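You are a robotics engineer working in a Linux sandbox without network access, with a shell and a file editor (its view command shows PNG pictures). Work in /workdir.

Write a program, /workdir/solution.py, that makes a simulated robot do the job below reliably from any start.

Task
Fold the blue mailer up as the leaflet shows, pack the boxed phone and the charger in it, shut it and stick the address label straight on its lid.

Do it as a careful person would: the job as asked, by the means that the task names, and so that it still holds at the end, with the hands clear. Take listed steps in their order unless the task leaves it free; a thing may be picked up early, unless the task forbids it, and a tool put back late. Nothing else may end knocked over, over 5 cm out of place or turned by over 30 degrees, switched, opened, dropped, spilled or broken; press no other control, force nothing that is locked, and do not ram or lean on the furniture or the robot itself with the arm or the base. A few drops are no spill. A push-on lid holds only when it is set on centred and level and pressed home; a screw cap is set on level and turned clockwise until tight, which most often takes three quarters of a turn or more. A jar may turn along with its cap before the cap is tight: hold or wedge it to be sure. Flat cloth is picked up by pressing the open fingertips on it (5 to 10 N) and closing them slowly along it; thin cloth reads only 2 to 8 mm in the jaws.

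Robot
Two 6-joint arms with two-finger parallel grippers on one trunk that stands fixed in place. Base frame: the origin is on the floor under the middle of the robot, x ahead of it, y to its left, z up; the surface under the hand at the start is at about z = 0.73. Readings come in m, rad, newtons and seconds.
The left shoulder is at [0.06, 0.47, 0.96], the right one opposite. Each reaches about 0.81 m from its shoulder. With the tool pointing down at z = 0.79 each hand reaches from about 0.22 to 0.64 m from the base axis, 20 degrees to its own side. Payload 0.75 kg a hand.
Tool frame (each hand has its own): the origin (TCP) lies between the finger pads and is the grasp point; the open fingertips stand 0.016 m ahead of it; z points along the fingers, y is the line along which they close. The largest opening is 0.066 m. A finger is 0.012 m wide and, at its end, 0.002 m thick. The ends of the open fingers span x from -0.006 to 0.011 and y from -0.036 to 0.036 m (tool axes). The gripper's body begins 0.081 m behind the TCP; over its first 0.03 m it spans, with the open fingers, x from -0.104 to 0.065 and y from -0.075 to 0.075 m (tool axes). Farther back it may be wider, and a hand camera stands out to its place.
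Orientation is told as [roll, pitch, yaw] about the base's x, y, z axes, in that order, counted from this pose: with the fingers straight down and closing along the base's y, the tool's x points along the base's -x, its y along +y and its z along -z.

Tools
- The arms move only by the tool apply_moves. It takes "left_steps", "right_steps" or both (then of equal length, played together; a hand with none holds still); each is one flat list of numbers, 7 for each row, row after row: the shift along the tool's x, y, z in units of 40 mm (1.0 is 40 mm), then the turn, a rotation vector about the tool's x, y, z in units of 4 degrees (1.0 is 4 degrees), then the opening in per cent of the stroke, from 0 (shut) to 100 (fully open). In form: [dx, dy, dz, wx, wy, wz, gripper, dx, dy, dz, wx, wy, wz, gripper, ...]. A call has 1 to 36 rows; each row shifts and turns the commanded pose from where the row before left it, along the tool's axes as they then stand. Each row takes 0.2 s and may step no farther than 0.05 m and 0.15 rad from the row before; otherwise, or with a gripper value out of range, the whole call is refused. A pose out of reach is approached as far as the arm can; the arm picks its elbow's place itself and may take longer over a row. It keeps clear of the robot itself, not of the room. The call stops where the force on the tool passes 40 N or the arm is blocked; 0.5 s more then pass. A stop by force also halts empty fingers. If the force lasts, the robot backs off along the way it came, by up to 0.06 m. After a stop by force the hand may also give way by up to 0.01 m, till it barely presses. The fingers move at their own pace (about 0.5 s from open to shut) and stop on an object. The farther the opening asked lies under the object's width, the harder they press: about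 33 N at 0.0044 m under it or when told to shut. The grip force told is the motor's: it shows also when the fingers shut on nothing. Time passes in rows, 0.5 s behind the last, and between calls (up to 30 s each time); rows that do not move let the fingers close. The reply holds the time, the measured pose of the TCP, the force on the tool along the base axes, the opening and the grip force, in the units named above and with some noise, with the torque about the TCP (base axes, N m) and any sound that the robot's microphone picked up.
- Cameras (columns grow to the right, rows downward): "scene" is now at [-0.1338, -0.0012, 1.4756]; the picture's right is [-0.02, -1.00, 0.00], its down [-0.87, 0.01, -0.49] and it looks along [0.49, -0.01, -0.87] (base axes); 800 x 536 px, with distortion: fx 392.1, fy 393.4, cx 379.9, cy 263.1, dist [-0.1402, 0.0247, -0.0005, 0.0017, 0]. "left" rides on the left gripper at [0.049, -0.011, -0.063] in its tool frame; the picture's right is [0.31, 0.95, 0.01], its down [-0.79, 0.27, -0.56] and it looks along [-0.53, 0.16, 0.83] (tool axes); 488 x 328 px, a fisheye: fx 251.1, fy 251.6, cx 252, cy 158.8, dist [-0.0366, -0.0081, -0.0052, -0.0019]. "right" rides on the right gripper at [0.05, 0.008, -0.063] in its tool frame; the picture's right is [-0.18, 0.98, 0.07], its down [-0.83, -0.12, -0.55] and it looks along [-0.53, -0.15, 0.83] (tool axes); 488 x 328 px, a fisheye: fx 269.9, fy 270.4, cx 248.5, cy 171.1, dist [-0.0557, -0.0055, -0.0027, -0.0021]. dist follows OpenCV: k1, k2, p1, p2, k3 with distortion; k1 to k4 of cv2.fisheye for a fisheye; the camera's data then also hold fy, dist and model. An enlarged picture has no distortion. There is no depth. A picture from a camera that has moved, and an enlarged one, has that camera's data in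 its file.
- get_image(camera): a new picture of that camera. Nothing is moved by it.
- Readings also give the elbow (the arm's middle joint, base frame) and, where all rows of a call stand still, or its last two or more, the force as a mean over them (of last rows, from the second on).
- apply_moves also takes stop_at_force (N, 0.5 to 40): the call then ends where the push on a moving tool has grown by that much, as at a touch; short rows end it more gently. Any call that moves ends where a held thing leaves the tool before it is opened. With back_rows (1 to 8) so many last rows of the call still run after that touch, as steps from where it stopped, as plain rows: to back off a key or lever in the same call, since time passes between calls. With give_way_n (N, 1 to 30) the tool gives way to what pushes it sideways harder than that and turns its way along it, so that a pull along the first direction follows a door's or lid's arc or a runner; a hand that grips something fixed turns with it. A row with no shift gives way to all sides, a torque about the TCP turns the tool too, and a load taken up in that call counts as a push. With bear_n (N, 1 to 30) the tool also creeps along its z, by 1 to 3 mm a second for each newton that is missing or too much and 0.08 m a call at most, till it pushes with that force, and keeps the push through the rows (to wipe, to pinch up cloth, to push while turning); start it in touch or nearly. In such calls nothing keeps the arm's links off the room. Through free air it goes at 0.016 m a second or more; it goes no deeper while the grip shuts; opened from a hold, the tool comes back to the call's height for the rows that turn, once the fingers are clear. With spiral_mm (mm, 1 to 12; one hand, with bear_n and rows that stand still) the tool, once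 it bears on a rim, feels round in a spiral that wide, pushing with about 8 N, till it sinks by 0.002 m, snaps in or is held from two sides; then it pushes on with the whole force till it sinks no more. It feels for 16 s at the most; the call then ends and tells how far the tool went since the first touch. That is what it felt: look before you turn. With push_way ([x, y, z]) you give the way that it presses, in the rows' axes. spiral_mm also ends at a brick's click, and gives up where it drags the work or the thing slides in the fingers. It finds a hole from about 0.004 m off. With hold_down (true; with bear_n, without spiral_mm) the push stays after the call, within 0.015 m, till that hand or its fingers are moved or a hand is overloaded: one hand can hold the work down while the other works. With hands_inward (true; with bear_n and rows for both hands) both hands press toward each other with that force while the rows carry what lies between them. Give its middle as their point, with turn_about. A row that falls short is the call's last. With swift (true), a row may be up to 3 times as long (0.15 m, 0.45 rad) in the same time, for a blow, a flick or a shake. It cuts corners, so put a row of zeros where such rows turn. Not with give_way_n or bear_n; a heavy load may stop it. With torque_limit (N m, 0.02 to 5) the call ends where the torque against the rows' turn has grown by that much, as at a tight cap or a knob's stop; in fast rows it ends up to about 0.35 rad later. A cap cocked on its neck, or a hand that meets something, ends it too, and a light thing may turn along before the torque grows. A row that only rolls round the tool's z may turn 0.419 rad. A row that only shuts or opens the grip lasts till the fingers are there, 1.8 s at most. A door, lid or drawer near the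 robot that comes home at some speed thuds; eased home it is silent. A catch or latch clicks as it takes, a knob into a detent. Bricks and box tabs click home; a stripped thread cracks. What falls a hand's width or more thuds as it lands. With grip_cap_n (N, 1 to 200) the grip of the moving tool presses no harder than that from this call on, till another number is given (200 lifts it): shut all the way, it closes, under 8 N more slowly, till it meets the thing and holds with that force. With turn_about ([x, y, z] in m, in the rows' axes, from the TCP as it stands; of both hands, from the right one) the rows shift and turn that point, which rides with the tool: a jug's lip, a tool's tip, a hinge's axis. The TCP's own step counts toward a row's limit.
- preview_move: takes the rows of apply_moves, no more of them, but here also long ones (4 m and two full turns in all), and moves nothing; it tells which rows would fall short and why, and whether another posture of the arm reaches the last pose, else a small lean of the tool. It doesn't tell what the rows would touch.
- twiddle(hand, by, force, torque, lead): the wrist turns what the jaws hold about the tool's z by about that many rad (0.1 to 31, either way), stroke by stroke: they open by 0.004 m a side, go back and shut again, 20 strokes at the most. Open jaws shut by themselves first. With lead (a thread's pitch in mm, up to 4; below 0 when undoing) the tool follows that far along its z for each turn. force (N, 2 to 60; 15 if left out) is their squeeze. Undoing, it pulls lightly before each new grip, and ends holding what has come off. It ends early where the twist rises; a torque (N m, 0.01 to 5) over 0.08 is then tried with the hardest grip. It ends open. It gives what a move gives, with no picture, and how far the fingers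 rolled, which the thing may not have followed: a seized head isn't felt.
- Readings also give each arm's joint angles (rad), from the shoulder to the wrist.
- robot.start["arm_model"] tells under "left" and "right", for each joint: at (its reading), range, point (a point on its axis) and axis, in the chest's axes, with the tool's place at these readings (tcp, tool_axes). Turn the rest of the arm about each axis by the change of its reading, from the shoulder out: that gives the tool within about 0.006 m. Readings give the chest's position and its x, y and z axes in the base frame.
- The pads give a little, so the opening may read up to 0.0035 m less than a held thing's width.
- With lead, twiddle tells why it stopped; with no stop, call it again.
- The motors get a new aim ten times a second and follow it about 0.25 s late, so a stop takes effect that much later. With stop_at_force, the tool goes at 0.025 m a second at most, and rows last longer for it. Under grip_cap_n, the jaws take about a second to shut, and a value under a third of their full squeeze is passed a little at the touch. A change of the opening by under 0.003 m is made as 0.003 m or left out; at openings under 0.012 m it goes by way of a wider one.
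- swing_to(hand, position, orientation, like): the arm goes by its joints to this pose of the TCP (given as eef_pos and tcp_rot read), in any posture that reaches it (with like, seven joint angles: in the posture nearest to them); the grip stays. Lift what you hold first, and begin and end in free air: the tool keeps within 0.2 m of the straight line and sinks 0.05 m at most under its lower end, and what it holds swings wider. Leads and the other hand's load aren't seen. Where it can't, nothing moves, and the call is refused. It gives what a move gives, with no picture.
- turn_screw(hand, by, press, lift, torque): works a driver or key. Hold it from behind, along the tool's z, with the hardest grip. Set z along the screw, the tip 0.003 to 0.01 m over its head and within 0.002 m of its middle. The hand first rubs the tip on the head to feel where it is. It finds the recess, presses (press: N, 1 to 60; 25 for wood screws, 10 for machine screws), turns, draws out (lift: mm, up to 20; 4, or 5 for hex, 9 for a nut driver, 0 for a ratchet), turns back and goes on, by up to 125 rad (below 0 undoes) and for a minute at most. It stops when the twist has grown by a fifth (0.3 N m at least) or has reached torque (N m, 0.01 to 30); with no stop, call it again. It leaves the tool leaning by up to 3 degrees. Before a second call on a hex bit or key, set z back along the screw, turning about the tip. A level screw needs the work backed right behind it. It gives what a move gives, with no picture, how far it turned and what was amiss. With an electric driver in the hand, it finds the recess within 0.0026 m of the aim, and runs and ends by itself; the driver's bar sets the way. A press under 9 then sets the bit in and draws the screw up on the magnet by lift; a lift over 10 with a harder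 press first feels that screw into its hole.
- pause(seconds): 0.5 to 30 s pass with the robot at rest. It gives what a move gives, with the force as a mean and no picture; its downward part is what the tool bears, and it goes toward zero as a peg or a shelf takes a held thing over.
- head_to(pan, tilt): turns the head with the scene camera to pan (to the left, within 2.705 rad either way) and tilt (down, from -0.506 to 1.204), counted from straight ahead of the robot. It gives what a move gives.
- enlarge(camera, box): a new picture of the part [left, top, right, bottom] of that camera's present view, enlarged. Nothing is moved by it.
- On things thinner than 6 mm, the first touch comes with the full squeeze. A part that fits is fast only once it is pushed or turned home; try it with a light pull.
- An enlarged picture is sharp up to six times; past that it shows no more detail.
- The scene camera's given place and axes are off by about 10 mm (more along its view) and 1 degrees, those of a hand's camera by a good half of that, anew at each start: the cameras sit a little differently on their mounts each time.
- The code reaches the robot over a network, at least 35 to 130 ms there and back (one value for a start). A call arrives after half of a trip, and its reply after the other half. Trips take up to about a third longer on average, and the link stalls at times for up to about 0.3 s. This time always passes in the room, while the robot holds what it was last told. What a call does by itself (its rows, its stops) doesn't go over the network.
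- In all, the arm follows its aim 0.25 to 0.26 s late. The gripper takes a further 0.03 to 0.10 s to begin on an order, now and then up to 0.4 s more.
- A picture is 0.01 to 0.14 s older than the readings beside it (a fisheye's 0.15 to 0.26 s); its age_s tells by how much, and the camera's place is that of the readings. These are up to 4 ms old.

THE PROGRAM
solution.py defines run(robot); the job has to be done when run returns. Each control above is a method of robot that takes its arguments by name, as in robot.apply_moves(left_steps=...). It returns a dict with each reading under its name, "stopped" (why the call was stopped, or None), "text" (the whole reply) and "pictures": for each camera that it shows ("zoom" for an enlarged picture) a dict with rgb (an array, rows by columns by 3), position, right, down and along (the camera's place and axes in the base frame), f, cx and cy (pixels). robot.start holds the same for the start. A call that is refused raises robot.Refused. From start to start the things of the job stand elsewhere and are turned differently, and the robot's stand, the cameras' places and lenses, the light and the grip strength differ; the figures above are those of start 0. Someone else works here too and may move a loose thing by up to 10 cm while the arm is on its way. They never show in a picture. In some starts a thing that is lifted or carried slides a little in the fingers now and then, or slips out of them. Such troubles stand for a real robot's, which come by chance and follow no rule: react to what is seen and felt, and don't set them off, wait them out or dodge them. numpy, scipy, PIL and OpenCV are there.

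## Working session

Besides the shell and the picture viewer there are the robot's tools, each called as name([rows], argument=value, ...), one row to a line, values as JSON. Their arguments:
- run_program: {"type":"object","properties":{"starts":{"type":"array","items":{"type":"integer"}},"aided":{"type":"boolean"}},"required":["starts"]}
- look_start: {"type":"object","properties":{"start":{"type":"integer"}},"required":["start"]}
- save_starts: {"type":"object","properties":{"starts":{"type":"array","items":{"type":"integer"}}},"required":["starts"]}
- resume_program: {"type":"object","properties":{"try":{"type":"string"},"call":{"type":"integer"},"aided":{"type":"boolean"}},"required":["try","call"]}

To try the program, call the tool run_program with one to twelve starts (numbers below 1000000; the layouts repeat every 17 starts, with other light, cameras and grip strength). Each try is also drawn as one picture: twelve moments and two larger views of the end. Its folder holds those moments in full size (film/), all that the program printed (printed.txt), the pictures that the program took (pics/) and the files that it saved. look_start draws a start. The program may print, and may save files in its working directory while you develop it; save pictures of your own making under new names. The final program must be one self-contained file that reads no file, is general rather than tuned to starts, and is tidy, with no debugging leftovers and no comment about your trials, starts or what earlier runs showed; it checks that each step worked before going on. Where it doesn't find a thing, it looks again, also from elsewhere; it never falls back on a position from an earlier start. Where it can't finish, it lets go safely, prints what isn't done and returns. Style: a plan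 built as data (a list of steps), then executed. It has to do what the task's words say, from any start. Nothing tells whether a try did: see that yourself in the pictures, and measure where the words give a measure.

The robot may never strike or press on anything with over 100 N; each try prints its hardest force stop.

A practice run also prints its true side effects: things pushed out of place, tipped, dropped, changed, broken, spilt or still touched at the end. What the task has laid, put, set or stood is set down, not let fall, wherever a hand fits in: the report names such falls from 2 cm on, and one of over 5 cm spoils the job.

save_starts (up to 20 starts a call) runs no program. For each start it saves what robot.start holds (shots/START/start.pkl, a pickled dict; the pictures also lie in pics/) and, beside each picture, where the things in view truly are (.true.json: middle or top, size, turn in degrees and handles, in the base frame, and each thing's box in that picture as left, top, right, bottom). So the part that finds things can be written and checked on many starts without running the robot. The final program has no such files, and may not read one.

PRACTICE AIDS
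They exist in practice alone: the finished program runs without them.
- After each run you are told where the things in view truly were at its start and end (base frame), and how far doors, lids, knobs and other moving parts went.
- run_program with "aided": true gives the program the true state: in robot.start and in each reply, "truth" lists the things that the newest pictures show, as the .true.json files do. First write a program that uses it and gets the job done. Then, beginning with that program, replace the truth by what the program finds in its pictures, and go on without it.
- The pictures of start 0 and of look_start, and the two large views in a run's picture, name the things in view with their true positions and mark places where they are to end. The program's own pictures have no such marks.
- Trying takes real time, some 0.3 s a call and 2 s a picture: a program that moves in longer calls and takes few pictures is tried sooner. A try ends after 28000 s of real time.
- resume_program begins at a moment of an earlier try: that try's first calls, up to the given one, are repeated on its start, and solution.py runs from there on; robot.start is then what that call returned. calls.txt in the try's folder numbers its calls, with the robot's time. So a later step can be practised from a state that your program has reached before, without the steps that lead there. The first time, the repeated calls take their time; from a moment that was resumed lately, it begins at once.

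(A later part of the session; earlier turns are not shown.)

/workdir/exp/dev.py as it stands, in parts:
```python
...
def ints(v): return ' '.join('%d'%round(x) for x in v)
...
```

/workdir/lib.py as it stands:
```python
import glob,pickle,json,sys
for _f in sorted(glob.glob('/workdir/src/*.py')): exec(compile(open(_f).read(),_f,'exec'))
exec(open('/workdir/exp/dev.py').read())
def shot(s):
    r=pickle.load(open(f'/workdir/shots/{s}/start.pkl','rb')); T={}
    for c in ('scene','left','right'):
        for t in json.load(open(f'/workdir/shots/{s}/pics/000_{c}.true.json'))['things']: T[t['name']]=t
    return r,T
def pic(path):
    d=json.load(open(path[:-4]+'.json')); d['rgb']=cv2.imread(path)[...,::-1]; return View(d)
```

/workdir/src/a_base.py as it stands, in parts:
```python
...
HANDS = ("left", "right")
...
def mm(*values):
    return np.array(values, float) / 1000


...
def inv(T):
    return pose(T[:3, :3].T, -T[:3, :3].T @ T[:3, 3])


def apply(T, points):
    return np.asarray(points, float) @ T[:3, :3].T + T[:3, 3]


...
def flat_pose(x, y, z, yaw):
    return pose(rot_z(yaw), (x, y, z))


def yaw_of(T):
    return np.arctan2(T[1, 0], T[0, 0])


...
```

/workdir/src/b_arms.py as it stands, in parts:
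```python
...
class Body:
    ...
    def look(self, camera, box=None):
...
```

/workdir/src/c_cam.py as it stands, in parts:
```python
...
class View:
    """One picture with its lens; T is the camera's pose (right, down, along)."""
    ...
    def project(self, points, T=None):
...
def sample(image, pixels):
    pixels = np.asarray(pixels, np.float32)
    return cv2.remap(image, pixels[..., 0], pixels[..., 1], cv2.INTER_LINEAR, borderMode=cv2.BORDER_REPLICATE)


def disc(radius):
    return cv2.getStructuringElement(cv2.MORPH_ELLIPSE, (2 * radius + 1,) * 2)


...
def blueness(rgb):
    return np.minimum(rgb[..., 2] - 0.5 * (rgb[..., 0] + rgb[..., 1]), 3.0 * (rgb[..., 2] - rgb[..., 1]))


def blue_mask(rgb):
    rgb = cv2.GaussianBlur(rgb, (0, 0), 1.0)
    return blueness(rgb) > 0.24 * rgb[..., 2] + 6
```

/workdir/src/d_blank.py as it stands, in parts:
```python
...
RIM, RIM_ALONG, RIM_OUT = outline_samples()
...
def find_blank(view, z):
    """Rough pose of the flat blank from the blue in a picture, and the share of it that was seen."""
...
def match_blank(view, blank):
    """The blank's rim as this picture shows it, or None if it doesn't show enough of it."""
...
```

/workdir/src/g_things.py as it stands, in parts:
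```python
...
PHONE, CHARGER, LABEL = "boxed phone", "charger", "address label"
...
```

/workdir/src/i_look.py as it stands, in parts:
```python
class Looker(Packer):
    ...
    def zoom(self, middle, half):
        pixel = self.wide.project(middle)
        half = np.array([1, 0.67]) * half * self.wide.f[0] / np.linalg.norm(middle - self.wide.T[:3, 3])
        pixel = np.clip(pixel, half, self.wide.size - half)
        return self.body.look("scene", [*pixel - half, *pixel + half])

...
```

```bash
cd /workdir && cat > col3.py <<'EOF'
exec(open('lib.py').read())
def hue(c):
    c=c.reshape(-1,3)+1
    return np.median(c/c[:,1:2],0)
out=[]
for s in (76,28,24,91,93,31):
    r,T=shot(s)
    m=T['blue mailer']; blank=flat_pose(*m['centre'][:2],m['foot_top_z'][0],np.radians(m['yaw']+90))
    v=View(r['pictures']['scene']); rgb=cv2.GaussianBlur(v.rgb,(0,0),1)
    if abs(yaw_of(blank))>1.5: blank=blank@flat_pose(0,0,0,np.pi)
    region=cv2.fillPoly(np.zeros(v.size[::-1],np.uint8),[np.int32(v.project(apply(blank,RIM)))],1)
    card=(cv2.erode(region,disc(3))>0)&(rgb[...,2]>1.25*rgb[...,0])&(rgb[...,2]>70)
    bal=np.minimum(v.rgb*np.array([.68,1,1.41])/hue(rgb[card]),255)
    im=bal.copy(); im[blueness(bal)>0.1*bal[...,2]+4]=(255,0,0); im[blue_mask(bal.astype(np.float32))|(blueness(cv2.GaussianBlur(bal,(0,0),1))>0.16*(bal[...,2]+25))]=(0,255,0); im[blue_mask(bal.astype(np.float32))]=(0,0,255)
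    out.append(np.uint8(im[:400,100:700]))
cv2.imwrite('/tmp/m.png',np.vstack([np.hstack(out[:3]),np.hstack(out[3:])])[...,::-1])
EOF
python3 col3.py; cat tr5.py; cat exp/dev.py; cat exp/truth.py exp/all.py
```

```text
exec(open('/workdir/lib.py').read())
def tracker_of(s):
    v=s['view']; v.rgb=np.float32(v.rgb); unk=np.unpackbits(s['unknown'])[:v.size.prod()].reshape(v.size[::-1])>0
    return Tracker(v,s['box'][2,3],unk,unk)
for d in sorted(sum((glob.glob('runs/'+g+'*') for g in sys.argv[1].split(',')),[])):
    for f in sorted(glob.glob(d+'/see_*.pkl'))[-9:]:
        s=load(f)
        if s['names']!=('lid','flap') or s['angles']['lid']<80: continue
        t=tracker_of(s); known=dict.fromkeys(["front","back"]+[h+e for h in HANDS for e in (" front ear"," back ear")],90)
        x=t.fit(s['before'],mailer_state(s['box'],s['angles']),s['names'],known); a=dict(zip(CREASES,x[3:]))
        box=flat_pose(*x[:2]/1000,s['box'][2,3],np.radians(x[2]))
        rim=np.array([[mm(-51.5+dx,y,60) for y in (*range(-55,-14,2),*range(15,56,2))] for dx in range(-4,5)])
        c=np.array([lookup(t.to_cut,t.view.project(apply(box,r))) for r in rim]).min(0)
        print(f[5:],'true',s['A'].get('lid'),s['A'].get('flap'),'L%.0f T%.0f'%(a['lid'],a['flap']),[int(t.score(mailer_state(box,{**a,'lid':l,'flap':T}))-t.score(x)) for l,T in ((90,90),(53,58),(40,72),(22,75))],'rim %.2f'%(c<3).mean())


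import pickle, sys, os, traceback, time
np.set_printoptions(suppress=True, linewidth=220, precision=1)
LONG={'front':'front wall','back':'back wall','lid':'lid','flap':'tuck flap'}; SHORT={'front':'F','back':'B','lid':'L','flap':'T'}
for _s in HANDS:
    for _a,_b,_c in (('front ear','front ear','fe'),('back ear','back ear','be'),('outer','outer wall','o'),('top','wall top','t'),('inner','inner wall','i'),('wing','lid wing','w')):
        LONG[_s+' '+_a]=_s+' '+_b; SHORT[_s+' '+_a]=_s[0]+_c
class Spy:
    def __init__(s,robot): s.r=robot; s.start=robot.start; s.Refused=robot.Refused; s.n=0; s.truth={}; s.fresh={}; s.shown={}; s.note(robot.start)
    def note(s,r):
        for t in r.get('truth') or []: s.truth[t['name']]=t; s.fresh[t['name']]=t
        f=s.fresh; m=f.get('blue mailer'); P='blue mailer '
        if m and r.get('truth'):
            X=rot_z(np.radians(m['yaw']+90))[:,0]
            for par,ch,sg in (('back wall','back ear',1),('front wall','front ear',-1),('lid','lid wing',1)):
                for h in HANDS:
                    c=f.get(P+h+' '+ch)
                    if c and P+par not in f and (par!='lid' or P+'back wall' in f):
                        a=np.array(c['axis'])*SIDE[h]; a=np.degrees(np.arctan2(sg*a[2],a@X)); a=(a+90)%360-90
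                        f[P+par]={'now':a-(f[P+'back wall']['now'] if par=='lid' else 0)}
    def __getattr__(s,name):
        def f(**k):
            s.n+=1
            if name not in('get_image','enlarge'): s.fresh={}
            r=getattr(s.r,name)(**k); s.note(r)
            if r.get('stopped'): print('   STOP',s.n,r['stopped'][:160])
            for line in r['text'].split('\n'):
                key=line.split(':')[0]
                if name not in('get_image','enlarge') and not key.startswith(('left_','right_','left joints','right joints','chest','head pan','stopped','stops so')) and key!='t': print('   TEXT',s.n,line[:200])
            return r
        return f
def true_angles(spy): return {n:spy.fresh['blue mailer '+l]['now'] for n,l in LONG.items() if 'blue mailer '+l in spy.fresh}
def true_state(job):
    f=job.body.robot.fresh; P=[]; A=true_angles(job.body.robot); B=None
    for h in HANDS:
        t=A.pop(h+' top',None); i=A.pop(h+' inner',None)
        if t is not None and i is not None: A[h+' inner']=t+i
    for n in ('front','back','left outer','right outer'):
        t=f.get('blue mailer '+LONG[n])
        if t and 'pivot' in t: P.append((PANELS[n][1],t['pivot']))
    m=f.get('blue mailer')
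    if m: P.append((np.zeros(3),m['centre']))
    if m or len(P)>1:
        yaw=np.radians(m['yaw']+90) if m else yaw_of(job.box); a,b=map(np.array,zip(*P))
        x=least_squares(lambda x:np.r_[(apply(flat_pose(x[0],x[1],0,x[2]),a)-b)[:,:2].ravel(),(x[2]-yaw)*(0.057 if m else 1e-4)],[0.3,0,yaw]).x
        B=flat_pose(x[0],x[1],job.box[2,3],x[2])
    return B,A
def changes(spy):
    out=''
    for n,a in true_angles(spy).items():
        if abs(a-spy.shown.get(n,0))>=1.5: spy.shown[n]=a; out+=' %s%.0f'%(SHORT[n],a+.01)
    for n,k in (('blue mailer','box'),(PHONE,'ph'),(CHARGER,'ch'),(LABEL,'lab'),('label feeder','feed')):
        m=spy.fresh.get(n)
        if m:
            v=np.array([*np.array(m['centre'])*1000,m['yaw']+90*(k in('box','lab')),m['tilt']])
            if np.abs(v-spy.shown.get(k,0)).max()>=2: spy.shown[k]=v; out+=' %s(%.0f %.0f %.0f y%.0f t%.0f)'%(k,*v)
    return out
FINE=set(); EYES=[]; SHOW=set(); FOCUS=[20,0,50,200]
def ints(v): return ' '.join('%d'%round(x) for x in v)
def _trace(self,paths,step=30,_play=Hands.play,**o):
    f=sys._getframe(1)
    while f.f_code.co_name=='go': f=f.f_back
    if f.f_code.co_name in FINE and len(paths)==1:
        (h,path),=paths.items()
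        for a in path: _trace(self,{h:[a]},step,**o)
        return
    try:
        _play(self,paths,step,**o)
        if f.f_code.co_name=='_trace' or f.f_code.co_name in SHOW: self.zoom(apply(self.box,mm(*FOCUS[:3])),FOCUS[3]/1000); [self.body.look(h) for h in EYES]
    finally:
        b=self.body; B=self.box if self.box is not None else np.eye(4); s=''
        for h in paths:
            a=paths[h][-1]; p=apply(inv(B)@b.where(h),a.at)*1000
            if f.f_code.co_name!='park': s+=' %s[%s] e[%s] F[%s] g%.1f'%(h[0].upper(),ints(p),ints(p-apply(inv(B)@a.T,a.at)*1000),ints(np.array(b.reply[h+'_force'])@B[:3,:3]),b.reply[h+'_grip_width']*1000)
        print('#%d %s%s |%s'%(b.robot.n,f.f_code.co_name,s,changes(b.robot)))
class _P(pickle.Pickler):
    def persistent_id(s,o):
        if isinstance(o,type) and globals().get(o.__name__) is o and o.__module__==Spy.__module__: return o.__name__
class _U(pickle.Unpickler):
    def persistent_load(s,n): return globals()[n]
def dump(o,path):
    with open(path,'wb') as f: _P(f).dump(o)
def load(path): return _U(open(path,'rb')).load()
def small(v): v=copy.copy(v); v.rgb=v.rgb.astype(np.uint8); return v
def save(job,name):
    r=job.body.robot; job.body.robot=None; rep=job.body.reply; job.body.reply={k:v for k,v in rep.items() if k!='pictures'}
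    w=job.wide; job.wide=copy.copy(w); job.wide.rgb=None
    dump((job,r.n,r.truth,r.shown),'ck_%s.pkl'%name); job.body.robot=r; job.wide=w; job.body.reply=rep
def resume(spy,path):
    job,spy.n,spy.truth,spy.shown=load('/workdir/runs/'+path); job.body.robot=spy; return job
STEPS=[(s,st[i+1:]) for st in PLAN for i,s in enumerate(st)]
def steps(job,first=0,last=99):
    for k,(s,rest) in list(enumerate(STEPS))[first:last+1]:
        save(job,k); print('STEP',k,s.name,'call',job.body.robot.n,'t',round(job.body.reply['t'])); job.carry_out(s,rest)
    save(job,k+1); print('END',k+1,'call',job.body.robot.n,'t',round(job.body.reply['t']))
def run(robot):
    sys.stdout=open('out.txt','w',buffering=1); Hands.play=_trace
    try: main(Spy(robot))
    except Exception: traceback.print_exc(file=sys.stdout)
def dbg(job,*a):
    if type(job) is Job and type(job.body.robot) is Spy: print('   ',*a)
def state(job,tag=''):
    if type(job) is not Job or type(job.body.robot) is not Spy: return
    job.body.look('scene'); job.body.look('left'); job.body.look('right'); job.zoom(apply(job.box,mm(*FOCUS[:3])),FOCUS[3]/1000)
    print('   ',tag,' '.join('%s%.0f'%(SHORT[n],a) for n,a in true_angles(job.body.robot).items()))
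def hands_now(job): return {h:(job.body.where(h),job.body.reply[h+'_grip_width']) for h in HANDS}
def true_thing(job,name):
    t=job.body.robot.truth[name]; s=np.array(t['size'])
    if name==LABEL: return Block(flat_pose(*t['centre'][:2],job.box[2,3]+FEEDER_HEIGHT,np.radians(t['yaw']+90)),mm(76,56,0))
    return Block(flat_pose(*t['centre'][:2],job.box[2,3]+s[2],np.radians(t['yaw'])),s)
def _tracker(job,_f=Looker.tracker):
    t=_f(job); fit=t.fit
    def f(before,expected,changed,known):
        x=fit(before,expected,changed,known); r=job.body.robot; B,A=true_state(job); a=dict(zip(CREASES,x[3:]))
        dump(dict(view=small(t.view),box=job.box,angles=dict(job.angles),before=before,names=changed,B=B,A=A,hands=hands_now(job),unknown=np.packbits(t.card==0)),'see_%03d.pkl'%r.n)
        print('#%d SEE t%d m%.3f box(%.0f %.0f y%.1f)'%(r.n,job.body.reply['t'],t.misfit(x),*x[:3]),'' if B is None else 'err(%s %.1f)'%(ints(x[:2]-1000*B[:2,3]),x[2]-np.degrees(yaw_of(B))),
              ' '.join('%s%.0f'%(SHORT[n],a[n])+('/%.0f'%A[n] if n in A else '') for i,n in enumerate(CREASES) if n in changed or abs(x[3+i]-before[3+i])>3 or abs(a[n]-A.get(n,a[n]))>4),'|',changes(r))
        return x
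    t.fit=f; return t
Looker.tracker=_tracker
_rec=recognise; _fo=find_outline; _fi=fit_outline; LAST={}
def find_outline(*a): r=_fo(*a); LAST['s']=r[1]; return r
def fit_outline(*a): r=_fi(*a); LAST['f']=r; return r
def recognise(view,name,*a):
    b=_rec(view,name,*a); r=LAST['robot']; T,sz,sh=LAST['f']; t=r.truth.get(name)
    dump(dict(view=small(view),name=name,args=a,truth=t),'rec_%03d.pkl'%r.n)
    print('#%d REC'%r.n,name[:5],view.camera,'yes' if b else 'NO','s%.2f sh%.2f'%(LAST['s'],sh),ints(T[:2,3]*1000),'y%.1f'%np.degrees(yaw_of(T)),
          'err(%s %.1f)'%(ints((T[:2,3]-t['centre'][:2])*1000),np.degrees(wrap(2*(yaw_of(T)-np.radians(t['yaw']+90*(name==LABEL))))/2)) if t else '','|',changes(r))
    return b
_init=Spy.__init__
def _i(s,robot): _init(s,robot); LAST['robot']=s
Spy.__init__=_i
def main(robot):
    job=Job(Body(robot)); job.prepare(PREPARATION[0]); save(job,'cal'); print('CAL call',robot.n,job.box[:3,3]*1000,np.degrees(yaw_of(job.box)))
    job.prepare(PREPARATION[1]); steps(job)
```

View /tmp/m.png

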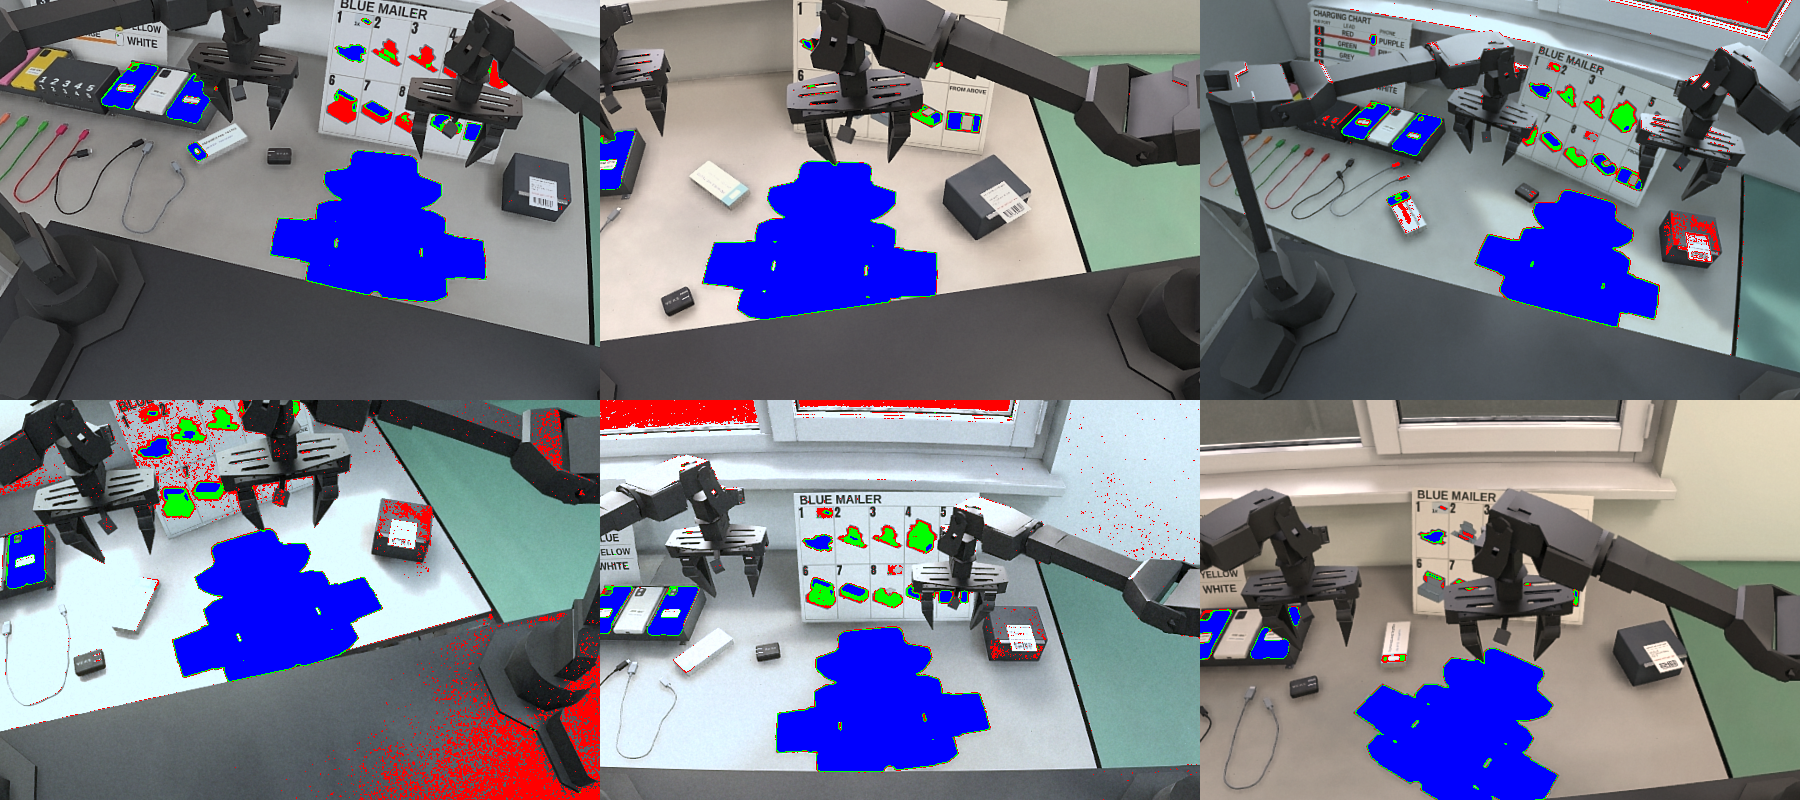

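```bash
cd /workdir && cp -r src old/src_081 && ./ed <<'EOF'
sub('c','''def blue_mask(rgb):
    rgb = cv2.GaussianBlur(rgb, (0, 0), 1.0)
    return blueness(rgb) > 0.24 * rgb[..., 2] + 6
''','''def blue_mask(rgb, depth=0.24):
    rgb = cv2.GaussianBlur(rgb, (0, 0), 1.0)
    return blueness(rgb) > depth * (rgb[..., 2] + 25)


def bluish(rgb):
    """What may be blue under any colour cast."""
    red, green, blue = np.moveaxis(cv2.GaussianBlur(rgb, (0, 0), 1.0), -1, 0)
    return blue > np.maximum(1.25 * red + 12, 1.02 * green)
''')
sub('c','''    def project(self''','''    def tint(self, gains):
        self.rgb = np.float32(np.minimum(self.rgb * gains, 255))

    def project(self''')
sub('d','''CARD = 0.003
''','''CARD = 0.003
CARD_HUE = np.array([0.69, 1, 1.4])
''')
sub('d','sample(blue_mask(view.rgb).astype(np.float32), pixels)','sample(np.float32(bluish(view.rgb)), pixels)')
sub('d','''def rim_edges(''','''def balance(body, view, blank):
    """Tint this picture and the camera's later ones so that the card shows its usual blue."""
    region = cv2.fillPoly(np.zeros(view.size[::-1], np.uint8), [np.int32(view.project(apply(blank, RIM)))], 1)
    colours = view.rgb[cv2.erode(region & bluish(view.rgb), disc(3)) > 0] + 1
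    if len(colours) > 1000:
        gains = CARD_HUE / np.median(colours / colours[:, 1:2], 0)
        view.tint(gains)
        body.gains[view.camera] *= gains


def rim_edges(''')
sub('b','''        self.head_error = np.zeros(6)
''','''        self.head_error = np.zeros(6)
        self.gains = {camera: np.ones(3) for camera in ("scene", *HANDS)}
''')
sub('b','''        view.camera, view.told = camera, view.T
''','''        view.tint(self.gains[camera])
        view.camera, view.told = camera, view.T
''')
sub('i','''            view = self.zoom(apply(blank, mm(60, 0, 0)), 0.29)
            edges = match_blank(view, blank)
            if share > 0.5 and edges:
                return blank, (view, edges)
''','''            if share > 0.5:
                balance(self.body, self.wide, blank)
                view = self.zoom(apply(blank, mm(60, 0, 0)), 0.29)
                edges = match_blank(view, blank)
                if edges:
                    return blank, (view, edges)
''')
sub('i','''                view = body.look(hand)
''','''                view = body.look(hand)
                balance(body, view, blank)
''')
sub('i','''        self.other_blue = cv2.dilate(np.uint8((blueness(self.wide.rgb) > 0.1 * self.wide.rgb[..., 2] + 4) & (card == 0)), disc(1))
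''','''        self.other_blue = cv2.dilate(np.uint8(blue_mask(self.wide.rgb, 0.15) & (card == 0)), disc(2))
''')
EOF
cat > col4.py <<'EOF'
exec(open('lib.py').read())
import os
class B: pass
for s in sorted(int(x) for x in os.listdir('shots')):
    r,T=shot(s)
    m=T['blue mailer']; true=flat_pose(*m['centre'][:2],m['foot_top_z'][0],np.radians(m['yaw']+90))
    if abs(yaw_of(true))>1.5: true=true@flat_pose(0,0,0,np.pi)
    v=View(r['pictures']['scene']); v.camera='scene'; v.hidden=np.zeros(v.size[::-1],bool)
    blank,share=find_blank(v,0.73); b=B(); b.gains={'scene':np.ones(3)}
    raw=v.rgb.copy()
    balance(b,v,blank); D=inv(true)@blank
    ph=T[PHONE]; px=v.project(np.array(ph['centre']))
    ring=cv2.circle(np.zeros(v.size[::-1],np.uint8),tuple(int(x) for x in px),45,1,6)>0
    core=cv2.circle(np.zeros(v.size[::-1],np.uint8),tuple(int(x) for x in px),14,1,-1)>0
    noise=np.median(np.abs(raw-cv2.GaussianBlur(raw,(0,0),1.5))[bluish(raw)])
    print(s,'share %.2f'%share,'err',ints(D[:2,3]*1000),'%.0f'%np.degrees(yaw_of(D)),'g %.2f %.2f'%tuple(b.gains['scene'][::2]),'table',ints(np.median(raw[ring],0)),'phone',ints(np.percentile(raw[core],80,0)),'tilt',ph['tilt'],T[CHARGER]['tilt'],'noise %.1f'%noise, 'BAD' if share<.5 or np.abs(D[:2,3]).max()>.05 else '')
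EOF
python3 col4.py
```

```text
0 share 0.93 err 25 2 0 g 1.03 1.05 table 207 202 185 phone 255 255 255 tilt 0 0 noise 2.0 
1 share 0.93 err -10 4 1 g 1.00 1.13 table 217 212 189 phone 219 226 216 tilt 0 0 noise 1.2 
2 share 0.96 err 10 -11 -0 g 0.98 0.93 table 183 167 178 phone 236 220 229 tilt 0 0 noise 1.4 
3 share 0.93 err -9 -3 1 g 0.98 0.98 table 187 169 158 phone 247 241 236 tilt 0 0 noise 1.8 
4 share 0.96 err 15 9 1 g 1.13 0.91 table 161 163 164 phone 221 227 234 tilt 0 0 noise 1.3 
5 share 0.76 err 4 16 -0 g 1.00 0.99 table 201 190 171 phone 255 246 228 tilt 0 0 noise 1.6 
6 share 0.92 err -1 -7 1 g 0.84 1.00 table 191 176 153 phone 255 255 255 tilt 0 0 noise 1.7 
7 share 0.89 err -19 -17 1 g 0.87 1.01 table 203 183 173 phone 255 244 246 tilt 0 0 noise 1.5 
8 share 0.94 err -11 7 -1 g 0.93 1.04 table 127 126 119 phone 213 207 191 tilt 0 0 noise 1.5 
9 share 0.90 err -6 10 2 g 0.98 0.98 table 196 196 188 phone 237 240 246 tilt 0 0 noise 1.6 
10 share 0.76 err 9 -2 1 g 0.98 1.01 table 241 236 232 phone 250 255 255 tilt 0 0 noise 1.5 
11 share 0.93 err 11 10 0 g 1.06 0.85 table 171 174 179 phone 203 210 224 tilt 0 0 noise 1.3 
12 share 0.93 err 10 23 -0 g 1.06 0.98 table 207 195 194 phone 255 255 253 tilt 0 0 noise 1.2 
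13 share 0.92 err -14 2 -0 g 0.99 1.01 table 149 150 142 phone 240 240 229 tilt 0 0 noise 1.4 
14 share 0.92 err 13 -4 0 g 0.98 1.00 table 123 118 132 phone 235 235 236 tilt 0 0 noise 1.6 
15 share 0.94 err 5 4 -0 g 1.11 1.07 table 213 216 199 phone 243 249 251 tilt 0 0 noise 1.6 
16 share 0.95 err 19 14 1 g 1.02 1.10 table 186 195 170 phone 233 244 233 tilt 0 0 noise 1.1 
17 share 0.93 err -3 -5 0 g 0.94 0.83 table 191 185 195 phone 255 255 255 tilt 0 0 noise 1.3 
18 share 0.95 err -5 -15 1 g 1.18 0.86 table 140 150 160 phone 225 240 255 tilt 0 0 noise 1.0 
19 share 0.94 err 22 -8 -0 g 1.01 1.06 table 179 170 149 phone 255 254 245 tilt 0 0 noise 1.4 
20 share 0.96 err 11 1 1 g 0.99 1.01 table 218 224 207 phone 247 255 255 tilt 0 0 noise 1.5 
21 share 0.95 err -1 6 1 g 0.96 1.07 table 183 175 152 phone 225 233 222 tilt 0 0 noise 1.1 
22 share 0.81 err -3 -3 -0 g 1.02 1.02 table 247 248 243 phone 255 255 255 tilt 0 0 noise 1.8 
23 share 0.96 err 8 -4 1 g 0.93 0.98 table 208 200 200 phone 246 242 255 tilt 0 0 noise 1.7 
24 share 0.88 err -9 11 1 g 0.88 1.20 table 181 170 143 phone 243 236 209 tilt 0 0 noise 1.1 
25 share 0.96 err 30 14 -1 g 0.99 1.03 table 242 240 236 phone 254 255 255 tilt 0 0 noise 1.4 
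26 share 0.82 err -10 2 -1 g 0.85 1.06 table 161 148 132 phone 240 235 243 tilt 0 0 noise 1.2 
27 share 0.72 err -10 -12 1 g 0.89 1.16 table 147 123 109 phone 197 172 157 tilt 0 0 noise 1.1 
28 share 0.93 err 23 -25 0 g 1.05 0.92 table 209 202 211 phone 242 247 254 tilt 0 0 noise 1.5 
29 share 0.94 err 11 -5 -0 g 1.05 0.95 table 162 164 167 phone 242 251 255 tilt 0 0 noise 1.3 
30 share 0.92 err 4 -17 -0 g 0.96 0.93 table 140 136 134 phone 190 186 186 tilt 0 0 noise 1.1 
31 share 0.93 err 11 19 -3 g 1.17 0.96 table 136 142 136 phone 222 237 239 tilt 0 0 noise 1.1 
32 share 0.92 err -19 9 -0 g 0.91 1.07 table 240 226 202 phone 255 255 255 tilt 0 0 noise 1.5 
33 share 0.96 err 17 2 1 g 0.87 0.94 table 184 168 167 phone 255 240 250 tilt 0 0 noise 1.6 
34 share 0.88 err -23 0 0 g 1.02 0.98 table 209 200 187 phone 255 255 255 tilt 0 0 noise 1.5 
35 share 0.84 err -14 -4 1 g 0.94 1.17 table 251 244 210 phone 254 249 233 tilt 0 0 noise 1.9 
36 share 0.96 err 18 8 -0 g 0.96 0.96 table 232 228 219 phone 255 254 250 tilt 0 0 noise 1.6 
37 share 0.95 err 26 8 1 g 0.95 0.94 table 250 231 224 phone 252 244 251 tilt 0 0 noise 1.2 
38 share 0.91 err -21 -9 1 g 0.93 1.12 table 249 246 228 phone 255 255 255 tilt 0 0 noise 1.4 
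39 share 0.77 err 6 -2 -3 g 0.99 1.14 table 253 234 210 phone 255 255 255 tilt 0 0 noise 1.4 
40 share 0.95 err 15 -5 1 g 1.04 0.89 table 216 223 238 phone 254 255 255 tilt 0 0 noise 1.3 
41 share 0.96 err 16 5 1 g 1.08 0.94 table 181 188 179 phone 255 255 255 tilt 0 0 noise 1.9 
42 share 0.95 err -23 13 -1 g 0.98 0.93 table 162 154 153 phone 252 245 250 tilt 0 0 noise 1.6 
43 share 0.86 err -6 6 -1 g 1.05 1.12 table 229 230 207 phone 242 241 245 tilt 0 0 noise 1.4 
44 share 0.79 err 0 9 1 g 1.02 0.93 table 254 247 247 phone 255 255 255 tilt 0 0 noise 1.9 
45 share 0.93 err 15 10 0 g 0.96 0.92 table 163 145 136 phone 251 231 226 tilt 0 0 noise 2.0 
46 share 0.96 err 3 2 -0 g 0.92 0.97 table 209 206 203 phone 255 255 255 tilt 0 0 noise 1.9 
47 share 0.94 err 10 4 -0 g 0.95 0.90 table 203 191 195 phone 255 251 253 tilt 0 0 noise 1.8 
48 share 0.96 err -4 -2 0 g 1.02 0.96 table 127 125 131 phone 177 172 177 tilt 0 0 noise 1.2 
49 share 0.93 err 9 -17 -0 g 0.93 1.07 table 177 159 152 phone 249 248 246 tilt 0 0 noise 2.0 
50 share 0.97 err 1 -15 1 g 1.09 0.99 table 214 232 227 phone 250 255 255 tilt 0 0 noise 1.4 
51 share 0.93 err -13 -32 0 g 0.97 0.91 table 228 226 230 phone 243 248 255 tilt 0 0 noise 1.2 
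52 share 0.94 err 30 -1 1 g 0.90 0.94 table 215 214 223 phone 255 255 255 tilt 0 0 noise 1.4 
53 share 0.94 err -12 -21 -0 g 1.04 0.97 table 204 199 187 phone 255 255 255 tilt 0 0 noise 1.2 
54 share 0.95 err 5 -12 1 g 1.01 1.00 table 242 241 226 phone 251 255 255 tilt 0 0 noise 1.9 
55 share 0.94 err -9 10 1 g 1.02 1.00 table 197 193 185 phone 226 234 243 tilt 0 0 noise 1.2 
56 share 0.74 err 9 23 -0 g 0.93 1.15 table 229 229 191 phone 255 255 241 tilt 0 0 noise 1.8 
57 share 0.93 err 13 -25 1 g 0.87 1.10 table 232 215 199 phone 254 240 241 tilt 0 0 noise 1.4 
58 share 0.93 err 8 -3 1 g 0.92 0.97 table 167 149 138 phone 240 221 221 tilt 0 0 noise 1.8 
59 share 0.95 err 29 3 -1 g 0.98 1.07 table 152 147 138 phone 215 223 212 tilt 0 0 noise 1.5 
60 share 0.82 err -10 11 -1 g 1.04 1.04 table 169 160 162 phone 233 227 217 tilt 0 0 noise 1.3 
61 share 0.81 err 8 6 1 g 1.21 1.03 table 183 195 174 phone 216 227 211 tilt 0 0 noise 1.5 
62 share 0.91 err 1 20 0 g 1.00 0.97 table 188 188 179 phone 225 237 248 tilt 0 0 noise 1.3 
63 share 0.94 err 16 -9 3 g 1.12 1.14 table 221 235 206 phone 239 255 249 tilt 0 0 noise 1.6 
64 share 0.92 err 6 -4 -0 g 0.96 1.11 table 252 242 221 phone 255 255 255 tilt 0 0 noise 1.5 
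65 share 0.92 err -1 1 0 g 0.98 1.06 table 183 184 173 phone 247 255 253 tilt 0 0 noise 1.9 
66 share 0.97 err -4 2 -0 g 1.07 1.00 table 203 217 205 phone 240 255 255 tilt 0 0 noise 1.5 
67 share 0.97 err 1 5 1 g 1.08 0.94 table 187 188 179 phone 255 255 255 tilt 0 0 noise 1.2 
68 share 0.90 err -2 15 0 g 1.01 0.93 table 146 141 139 phone 224 217 216 tilt 0 0 noise 1.5 
69 share 0.96 err -2 5 1 g 0.97 0.91 table 176 166 157 phone 255 254 250 tilt 0 0 noise 1.7 
70 share 0.95 err 8 -3 -0 g 1.01 1.03 table 176 178 157 phone 255 255 255 tilt 0 0 noise 1.3 
71 share 0.95 err 13 13 1 g 1.06 1.00 table 176 180 168 phone 224 227 222 tilt 0 0 noise 1.1 
72 share 0.92 err -5 -6 1 g 0.88 1.06 table 186 173 161 phone 255 244 235 tilt 0 0 noise 1.4 
73 share 0.82 err 9 0 -0 g 1.15 1.01 table 152 153 140 phone 195 197 184 tilt 0 0 noise 1.1 
74 share 0.95 err -4 2 1 g 1.10 1.08 table 167 178 146 phone 241 255 238 tilt 0 0 noise 2.0 
75 share 0.91 err 7 13 1 g 0.96 1.01 table 232 214 189 phone 255 255 242 tilt 0 0 noise 1.2 
76 share 0.89 err -15 12 -1 g 0.92 1.00 table 157 139 138 phone 235 226 228 tilt 0 0 noise 1.3 
77 share 0.87 err 26 -5 -1 g 0.96 1.09 table 162 154 130 phone 249 239 212 tilt 0 0 noise 1.5 
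78 share 0.77 err -10 -8 1 g 0.98 0.99 table 174 172 164 phone 255 255 255 tilt 0 0 noise 1.4 
79 share 0.93 err 5 20 0 g 1.06 0.93 table 179 178 174 phone 241 243 245 tilt 0 0 noise 1.5 
80 share 0.95 err -5 -6 -0 g 1.03 0.97 table 172 170 168 phone 237 242 241 tilt 0 0 noise 1.3 
81 share 0.89 err 1 -29 -0 g 0.92 1.00 table 117 110 102 phone 164 152 144 tilt 0 0 noise 1.0 
82 share 0.91 err -11 -12 0 g 1.04 0.90 table 171 162 164 phone 239 234 241 tilt 0 0 noise 1.5 
83 share 0.95 err 14 -10 -0 g 1.03 1.24 table 182 175 145 phone 249 250 218 tilt 0 0 noise 1.2 
84 share 0.95 err 23 13 1 g 0.96 1.08 table 208 193 168 phone 255 255 253 tilt 0 0 noise 1.6 
85 share 0.89 err -2 15 0 g 0.95 1.01 table 217 210 195 phone 255 255 255 tilt 0 0 noise 2.1 
86 share 0.94 err 22 3 1 g 1.08 1.13 table 164 162 133 phone 210 210 192 tilt 0 0 noise 1.1 
87 share 0.95 err -7 22 -0 g 1.05 1.05 table 178 166 156 phone 241 231 222 tilt 0 0 noise 1.9 
88 share 0.95 err 12 -3 1 g 1.09 1.01 table 235 218 214 phone 255 255 255 tilt 0 0 noise 2.1 
89 share 0.96 err 7 -2 1 g 1.00 0.97 table 180 168 165 phone 255 255 255 tilt 0 0 noise 1.5 
90 share 0.78 err -4 6 3 g 0.96 1.07 table 184 179 153 phone 233 238 236 tilt 0 0 noise 1.8 
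91 share 0.93 err 27 -7 1 g 0.91 1.17 table 255 254 249 phone 255 255 254 tilt 0 0 noise 2.1 
92 share 0.96 err 8 5 1 g 1.04 1.03 table 137 145 131 phone 204 215 201 tilt 0 0 noise 1.0 
93 share 0.92 err 6 13 2 g 1.00 1.19 table 213 217 190 phone 252 255 255 tilt 0 0 noise 2.0 
94 share 0.84 err -10 7 -1 g 0.87 1.08 table 227 200 184 phone 255 255 255 tilt 0 0 noise 1.6 
95 share 0.79 err -3 1 1 g 1.15 1.02 table 217 225 204 phone 240 247 248 tilt 0 0 noise 1.5 
96 share 0.92 err 10 13 0 g 0.88 0.97 table 209 196 182 phone 246 234 230 tilt 0 0 noise 1.4 
```

```bash
cd /workdir && ./ed <<'EOF'
sub('c','''    def tint(self, gains):
        self.rgb = np.float32(np.minimum(self.rgb * gains, 255))

''','')
sub('c','''    return np.minimum(rgb[..., 2] - 0.5 * (rgb[..., 0] + rgb[..., 1]), 3.0 * (rgb[..., 2] - rgb[..., 1]))
''','''    red, green, blue = np.moveaxis(np.minimum(rgb, 255), -1, 0)
    return np.minimum(blue - (red + green) / 2, 3 * (blue - green))
''')
sub('d','        view.tint(gains)\n','        view.rgb *= gains\n')
sub('b','        view.tint(self.gains[camera])\n','        view.rgb *= self.gains[camera]\n')
sub('c','np.asarray(picture["rgb"], np.float32)','np.array(picture["rgb"], np.float32)')
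EOF
sed -n 1,330p src/h_job.py
```

```text
# The job

MIRROR = np.diag([1.0, -1.0, 1.0, 1.0])
LID_TOP = 60.5
NEAREST = 0.285


class Hands:
    """Simple moves at the mailer. They are written for the left hand and mirrored for the right one."""

    def __init__(self, body):
        self.body = body
        self.box = None
        self.angles = {name: 0.0 for name in PANELS}
        self.things = {}
        self.grips = {}
        self.spins = {hand: 150 for hand in HANDS}

    def at(self, hand, tip, axes, opening=0, finger=0, force=(0, 0, 0), on=np.eye(4), frame=None):
        """An aim for one fingertip (finger is 1 or -1), or for the middle between the two."""
        frame = self.box if frame is None else frame
        point = mm(2, finger * opening / 2, 16)
        T, force = on @ pose(axes, mm(*tip) - axes @ point), np.array(force, float)
        if hand == "right":
            T, point, force = MIRROR @ T @ MIRROR, point * [1, -1, 1], force * [1, -1, 1]
        return Aim(frame @ T, frame[:3, :3] @ force, point, opening / 1000)

    def play(self, paths, step=30, **options):
        self.body.move(paths, step=step / 1000, **options)

    def go(self, hand, *aims, **options):
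        self.play({hand: aims}, **options)

    def wait(self, seconds):
        self.body.call("pause", seconds=seconds)

    def gripped(self, hand, what, low=1, high=4):
        width = 1000 * self.body.reply[hand + "_grip_width"]
        if not low <= width <= high:
            raise Trouble(f"the {hand} hand has no hold on the {what}")
        return width

    def miss(self, hand):
        goal = self.body.arms[hand].goal
        return apply(self.body.where(hand), goal.at) - apply(goal.T, goal.at)

    def let_go(self, hand, way=(0, 0, 60)):
        T = self.body.arms[hand].goal.T
        self.go(hand, Aim(T), Aim(pose(p=self.box[:3, :3] @ (mm(*way) * [1, SIDE[hand], 1])) @ T), step=20)

    def release(self, hand, opening=20, up=0):
        """Unload the hand, open it and draw it back along its fingers."""
        T = self.body.arms[hand].goal.T
        self.grips.pop(hand, None)
        self.go(hand, Aim(T), Aim(T, opening=opening / 1000), rest=2, step=5, grip_cap_n=200)
        self.go(hand, Aim(pose(p=mm(0, 0, up)) @ T @ pose(p=mm(0, 0, -70))), step=20)

    def rest_aim(self, hand):
        return self.at(hand, (-20, 215, 135), lean(80, 15, np.clip(self.spins[hand], 35, 225)), 20)

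    def park(self, **spins):
        """Bring the named hands to rest beside the mailer, then give them these spins."""
        for hand in spins.keys() & self.grips.keys():
            self.release(hand)
        paths = {hand: [self.rest_aim(hand)] for hand in spins}
        self.spins.update(spins)
        paths = {hand: path + [self.rest_aim(hand)] for hand, path in paths.items()
                 if not np.allclose(self.rest_aim(hand).T, self.body.arms[hand].goal.T, atol=0.03)}
        if paths:
            self.play(paths)
        for arm in self.body.arms.values():
            arm.adrift |= any(np.linalg.norm(self.miss(hand)) > 0.0045 for hand in spins)
        for hand in spins:
            if self.body.arms[hand].adrift:
                self.body.swing(hand, self.rest_aim(hand).T)

    def park_free_hands(self):
        self.park(**{hand: self.spins[hand] for hand in HANDS if hand not in self.grips})

    def bear(self, hand, *aims):
        """Go through ever deeper aims till the hand presses as hard as they ask."""
        for aim in aims:
            self.go(hand, aim, step=4)
            if self.body.reply[hand + "_force"][2] > 2 - aim.force[2]:
                break

    def hold_down(self, hand, x, y, axes, force=20):
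        def tips(z, force=0):
            return self.at(hand, (x, y, z), axes, force=(0, 0, -force))

        self.go(hand, tips(75), tips(9))
        self.bear(hand, tips(4, force), tips(2, force))

    def hold_front(self, hand):
        def jaws(z, opening, force=0):
            return self.at(hand, (-52, 45 + 0.33 * z, z), lean(90, 18, 270), opening, force=(0, 0, -force))

        self.park(**{hand: 240})
        self.go(hand, jaws(85, 40), jaws(22, 26), step=20)
        self.go(hand, jaws(22, 8), jaws(22, 0), jaws(22, 0), jaws(22, 0), jaws(22, 0, 14), step=5)
        self.grips[hand] = "front"
        self.gripped(hand, "front wall")

    def on_side(self, hand, z, opening=0, force=0, roll=0):
        return self.at(hand, (-5 - 0.16 * z, 90, z), tilted(-12.5, roll, 180), opening, force=(0, 0, -force))

    def hold_side(self, hand):
        """Hold the mailer by its finished side wall, else by the two ears."""
        if self.grips.get(hand) == "side":
            return
        if self.angles[hand + " inner"] > 170:
            self.park(**{hand: 180})
            self.go(hand, self.on_side(hand, 85, 30), self.on_side(hand, 20, 26), step=20)
            self.go(hand, *[self.on_side(hand, 20)] * 4, self.on_side(hand, 20, 0, 10))
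            self.gripped(hand, "side wall", 6, 11)
        else:
            self.clamp_ears(hand)
        self.grips[hand] = "side"

    def on_ears(self, hand, z, opening, force=0):
        return self.at(hand, (11 - 0.1 * z, 89.5, z), tilted(-26, 0, 0), opening, force=(0, 0, -force))

    def clamp_ears(self, hand):
        """Stand on the floor astride the ears, and shut on them while the other hand keeps the back wall upright."""
        other, lid = OTHER[hand], self.angles["lid"]
        self.park(left=0, right=0)
        self.go(hand, self.on_ears(hand, 85, 40), self.on_ears(hand, 10, 40), step=20)
        self.go(hand, self.on_ears(hand, 4, 40, 12), step=4)
        self.pinch_wing(other, 35)
        self.go(other, *[self.on_wing(other, -lid / 4.5, back, lid + 2, 35) for back in span(self.angles["back"], 88, 12)],
                step=8)
        self.angles.update(back=88)
        self.go(hand, *[self.on_ears(hand, 8, opening) for opening in (40, 20, 8, 8, 8)], self.on_ears(hand, 4, 8, 12), step=4)
        self.go(hand, self.on_ears(hand, 4, 0, 12), rest=3)
        self.gripped(hand, "ears")

    def on_wing(self, hand, wing, back, lid, rise=0):
        return self.at(hand, (176, 110, 1.5), turn(EZ, -rise) @ lean(90, 90, 0),
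                       on=panel_pose("left wing", {"left wing": wing, "back": back, "lid": lid}))

    def pinch_wing(self, hand, rise=0):
        """Take the lid's wing from the side; near the table the hand comes from above to keep its rail clear."""
        back, lid, wing = self.angles["back"], self.angles["lid"], self.angles[hand + " wing"]
        slope = np.interp(back + lid, [15, 36, 60, 75], [40, 25, 10, 0])
        place = spot("left wing", {"back": back, "lid": lid, "left wing": wing}, (176, 108, 1.5))[0]
        axes = panel_pose("left wing", {"back": back, "lid": lid, "left wing": slope})[:3, :3]
        axes = axes @ turn(EZ, -rise) @ lean(90, 90, 0)
        self.go(hand, self.at(hand, (90, 200, 125), lean(65, 25, 15), 44), self.at(hand, place - 55 * axes[:, 2], axes, 44))
        self.go(hand, self.at(hand, place, axes, 44), step=15)
        self.go(hand, self.on_wing(hand, slope, back, lid, rise), rest=3, step=3)
        self.grips[hand] = "wing"
        self.gripped(hand, "wing")

    def on_flap(self, hand, lid, flap, opening=0, off=0, force=0):
        return self.at(hand, (242.5 + 0.14 * off, 57 + off, 1.5), turn(EZ, -8) @ lean(90, 90, 0), opening,
                       force=(0, 0, -force), on=panel_pose("flap", {"back": 90, "lid": lid, "flap": flap}))

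    def hold_flap(self, hand):
        if self.grips.get(hand) == "flap":
            return
        now = self.angles["lid"], self.angles["flap"]
        opening = 18 if self.angles[hand + " wing"] > 45 else 36
        self.park(**{hand: 240 - 0.8 * now[1]})
        self.go(hand, self.at(hand, (30, 185, 180), lean(75, 50, self.spins[hand]), opening),
                self.on_flap(hand, *now, opening, 55), self.on_flap(hand, *now, opening), step=20)
        self.go(hand, self.on_flap(hand, *now), rest=3)
        self.grips[hand] = "flap"
        self.gripped(hand, "tuck flap")

    def bend(self, hand, lid, flap, force=0):
        """With the tuck flap in the hand, bring the lid and the flap to these angles."""
        now = np.array([self.angles["lid"], self.angles["flap"]])
        way = np.linspace(now, (lid, flap), 2 + int(np.abs(now - (lid, flap)).max() / 20))
        self.angles.update(lid=lid, flap=flap)
        self.go(hand, *[self.on_flap(hand, *angles, force=force) for angles in way[1:]], step=12)

    def carry(self, hands, goal, pull=0):
        """Take the mailer, as these hands hold it, along the table."""
        paths = {}
        for hand in hands:
            aim = self.body.arms[hand].goal
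            T = goal @ inv(self.box) @ aim.T
            force = aim.force + pull * unit(T[:3, 3] - aim.T[:3, 3])
            paths[hand] = [Aim(aim.T, force, aim.at), Aim(T, force, aim.at), Aim(T, aim.force, aim.at)]
        self.play(paths, step=8)
        self.box = goal

    def drag(self, goal):
        """Move the blank by pressing on its two flat sides; a hand that is short of reach leans outward."""
        def tips(hand, out, z, force=0, frame=None):
            x, back = (40, 12) if self.angles["back"] < 15 else (20, 0)
            return self.at(hand, (x, 123, z), tilted(back, out, 90), force=(0, 0, -force), frame=frame)

        def room(hand, out):
            return min(8, *joint_room(hand, [tips(hand, out, z, 0, T).T for T in (self.box, goal) for z in (0, 80)]))

        leans = [(hand, max((6, 14, 22, 30), key=lambda out: room(hand, out))) for hand in HANDS]
        self.park(left=90, right=90)
        self.play({hand: [tips(hand, out, 80), tips(hand, out, 9)] for hand, out in leans})
        self.play({hand: [tips(hand, out, 3), tips(hand, out, 2, 10)] for hand, out in leans}, step=4)
        self.carry(HANDS, goal, 7.5)
        self.play({hand: [tips(hand, out, 3), tips(hand, out, 80)] for hand, out in leans}, step=20)

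    def shove(self, goal):
        """Move the mailer between both hands, by the outside of its side walls."""
        def tips(hand, back, y, z, force=0, frame=None):
            return self.at(hand, (0, y, z), tilted(back, 44, 90), 50, force=(0, -force, 0), frame=frame)

        def room(hand, back):
            return min(8, *joint_room(hand, [tips(hand, back, 120, z, 0, T).T for T in (self.box, goal) for z in (28, 90)]))

        def both(*places):
            return {hand: [tips(hand, back, *place) for place in places] for hand, back in leans}

        leans = [(hand, max((0, 10, 20), key=lambda back: room(hand, back))) for hand in HANDS]
        self.park(left=90, right=90)
        self.play(both((140, 90), (122, 28)), step=20)
        self.play(both((99, 28), (99, 28, 5)), step=5)
        self.carry(HANDS, goal)
        self.play(both((99, 28), (122, 28), (140, 90)), step=10)

    def move_mailer(self, goal):
        if self.angles["flap"] > 45:
            self.shove(goal)
        elif self.angles["right inner"] > 170:
            self.park(left=self.spins["left"])
            self.hold_side("right")
            self.carry(["right"], goal)
        elif self.angles["front"] > 70:
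            self.park(right=self.spins["right"])
            self.hold_front("left")
            self.carry(["left"], goal)
            self.release("left", 24)
        else:
            self.drag(goal)


class Folder(Hands):
    """The folds. Card springs back by about half, so each one is bent well past square and held there."""

    # For each angle of an ear: the hand's lean backward and outward, its spin and its opening.
    EAR_HAND = {"back": np.array([(0, -2, 26, 265, 62), (20, -4, 26, 262, 57), (40, -5, 24, 255, 50),
                                  (60, -7, 20, 250, 38), (80, -14, 13, 246, 22), (100, -17, 8, 240, 8),
                                  (120, -21, 3, 238, 0), (140, -25, 2, 236, 0), (160, -29, 2, 238, 0)]),
                "front": np.array([(0, -3, 12, 240, 0), (90, -11, 10, 240, 0), (160, -3, 12, 240, 0)])}

    def prise_wing(self):
        """Pin the lid beside the wing's crease with one finger, and tip the wing's edge up with the other."""
        def jaws(angle, z, force=0, width=66, opening=None):
            aim = self.at("left", (166, 70.8, z), turn(EX, angle) @ lean(180, 30, 0), width, 1, (0, 0, -force))
            aim.opening = (width if opening is None else opening) / 1000
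            return aim

        self.park(left=0, right=240)
        self.go("left", self.at("left", (120, 140, 100), lean(180, 15, 0), 20))
        self.go("left", jaws(-3, 70), jaws(-3, 11), grip={"left": STROKE})
        self.go("left", jaws(-3, 5), jaws(-3, 4, 14), step=4)
        self.go("left", *[jaws(angle, 3, 15, 57, 54) for angle in (-3, -3, -3, *span(-3, 1, 0.3))], grip={"left": 0.054},
                grip_cap_n=9)
        self.go("left", *[jaws(angle, 3, 15, 58, 0) for angle in (1, 25)], grip={"left": 0}, step=5, grip_cap_n=13)
        width = self.gripped("left", "card's edge", 42, 64)
        self.go("left", jaws(7, 3, 6, width, 0), step=5)  # A leaning fingertip would jam in the crease.
        self.go("left", jaws(7, 3), jaws(7, 4), jaws(4, 8), jaws(0, 20), grip={"left": STROKE}, step=6, grip_cap_n=200)
        self.go("left", jaws(0, 70))

    def raise_back(self):
        """Scoop up the lifted wing and swing the lid and the back wall up by it."""
        def scoop(y, z, opening=36):
            return self.at("left", (176, y, z), lean(90, 45, 0), opening, -1)

        self.park(left=0, right=240)
        self.hold_down("right", -10, 55, lean(90, 15, 250))
        if self.angles["back"] > 12:
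            self.pinch_wing("left")
        else:
            self.go("left", scoop(150, 60), scoop(142, 9))
            self.go("left", scoop(136, 3), scoop(120, 3), step=8)
            self.go("left", scoop(104, 16, 30), self.on_wing("left", 40, 0, 0), step=6, rest=3)
            self.gripped("left", "wing")
        self.swing_back(75, 6)
        self.let_go("right", (-20, 30, 60))
        self.park(right=240)
        self.swing_back(116, 6)
        self.wait(4)
        self.swing_back(58, 0)
        self.release("left", 40)

    def swing_back(self, back, lid):
        way = span(self.angles["back"], back, 15)[1:]
        wings = np.interp(way, [15, 30, 45, 75, 90, 142], [40, 35, 20, 0, 0, -18])
        self.angles.update({"back": back, "left wing": wings[-1]})
        self.go("left", *[self.on_wing("left", wing, angle, lid) for wing, angle in zip(wings, way)], step=12)

    def crease_front(self):
        """Hold the front wall down and tip the mailer over it by the wing."""
        def tipped(angle):
            R = turn(EY, -angle)
            T = self.box @ pose(R, crease - R @ crease) @ inv(self.box)
            return Aim(T @ self.on_wing("left", max(0, 15 - angle / 2), back - angle / 4, lid).T)

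        crease, back, lid = PANELS["front"][1], self.angles["back"], self.angles["lid"]
        self.park(left=0, right=240)
        self.hold_down("right", -74, 25, lean(90, 22, 255))
        self.pinch_wing("left")
        self.go("left", *map(tipped, (15, 30, 44)), step=12, rest=15)
        self.go("left", *map(tipped, (30, 14)), step=12)
        self.let_go("right", (0, 30, 70))
        self.go("left", tipped(0), step=12)
        self.release("left", 40)

    def fold_front(self):
        def finger(angle, push=1):
            axes = turn(EY, -3) @ lean(90, np.interp(angle, [30, 100], [10, 25]), 270)
            place, normal = spot("front", {"front": angle}, (-110 if angle < 90 and push else -95, 42, 0))
            force = 8 * normal
            if angle < 90 and push:
                place, force = place - 15 * EZ, 6 * normal + [3 * normal[2], 0, -2 * normal[0] * normal[2]]
            return self.at("left", place, axes, np.interp(angle, [35, 95], [66, 30]) if push else 30, 1, push * force)

        start = self.angles["front"]
        x, y, z = spot("front", self.angles, (-110, 42, 0))[0]
        upright = turn(EY, -3) @ lean(90, 10, 270)
        self.park(left=240, right=240)
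        self.hold_down("right", 35, 12, lean(90, 30, 270))
        self.go("left", self.at("left", (x - 6, y, z + 50), upright, 66, 1),
                self.at("left", (x - 6, y, z + 12), upright, 66, 1))
        self.go("left", self.at("left", (x - 5, y, max(3, z - 15)), upright, 66, 1), step=10)
        self.angles["front"] = 140
```

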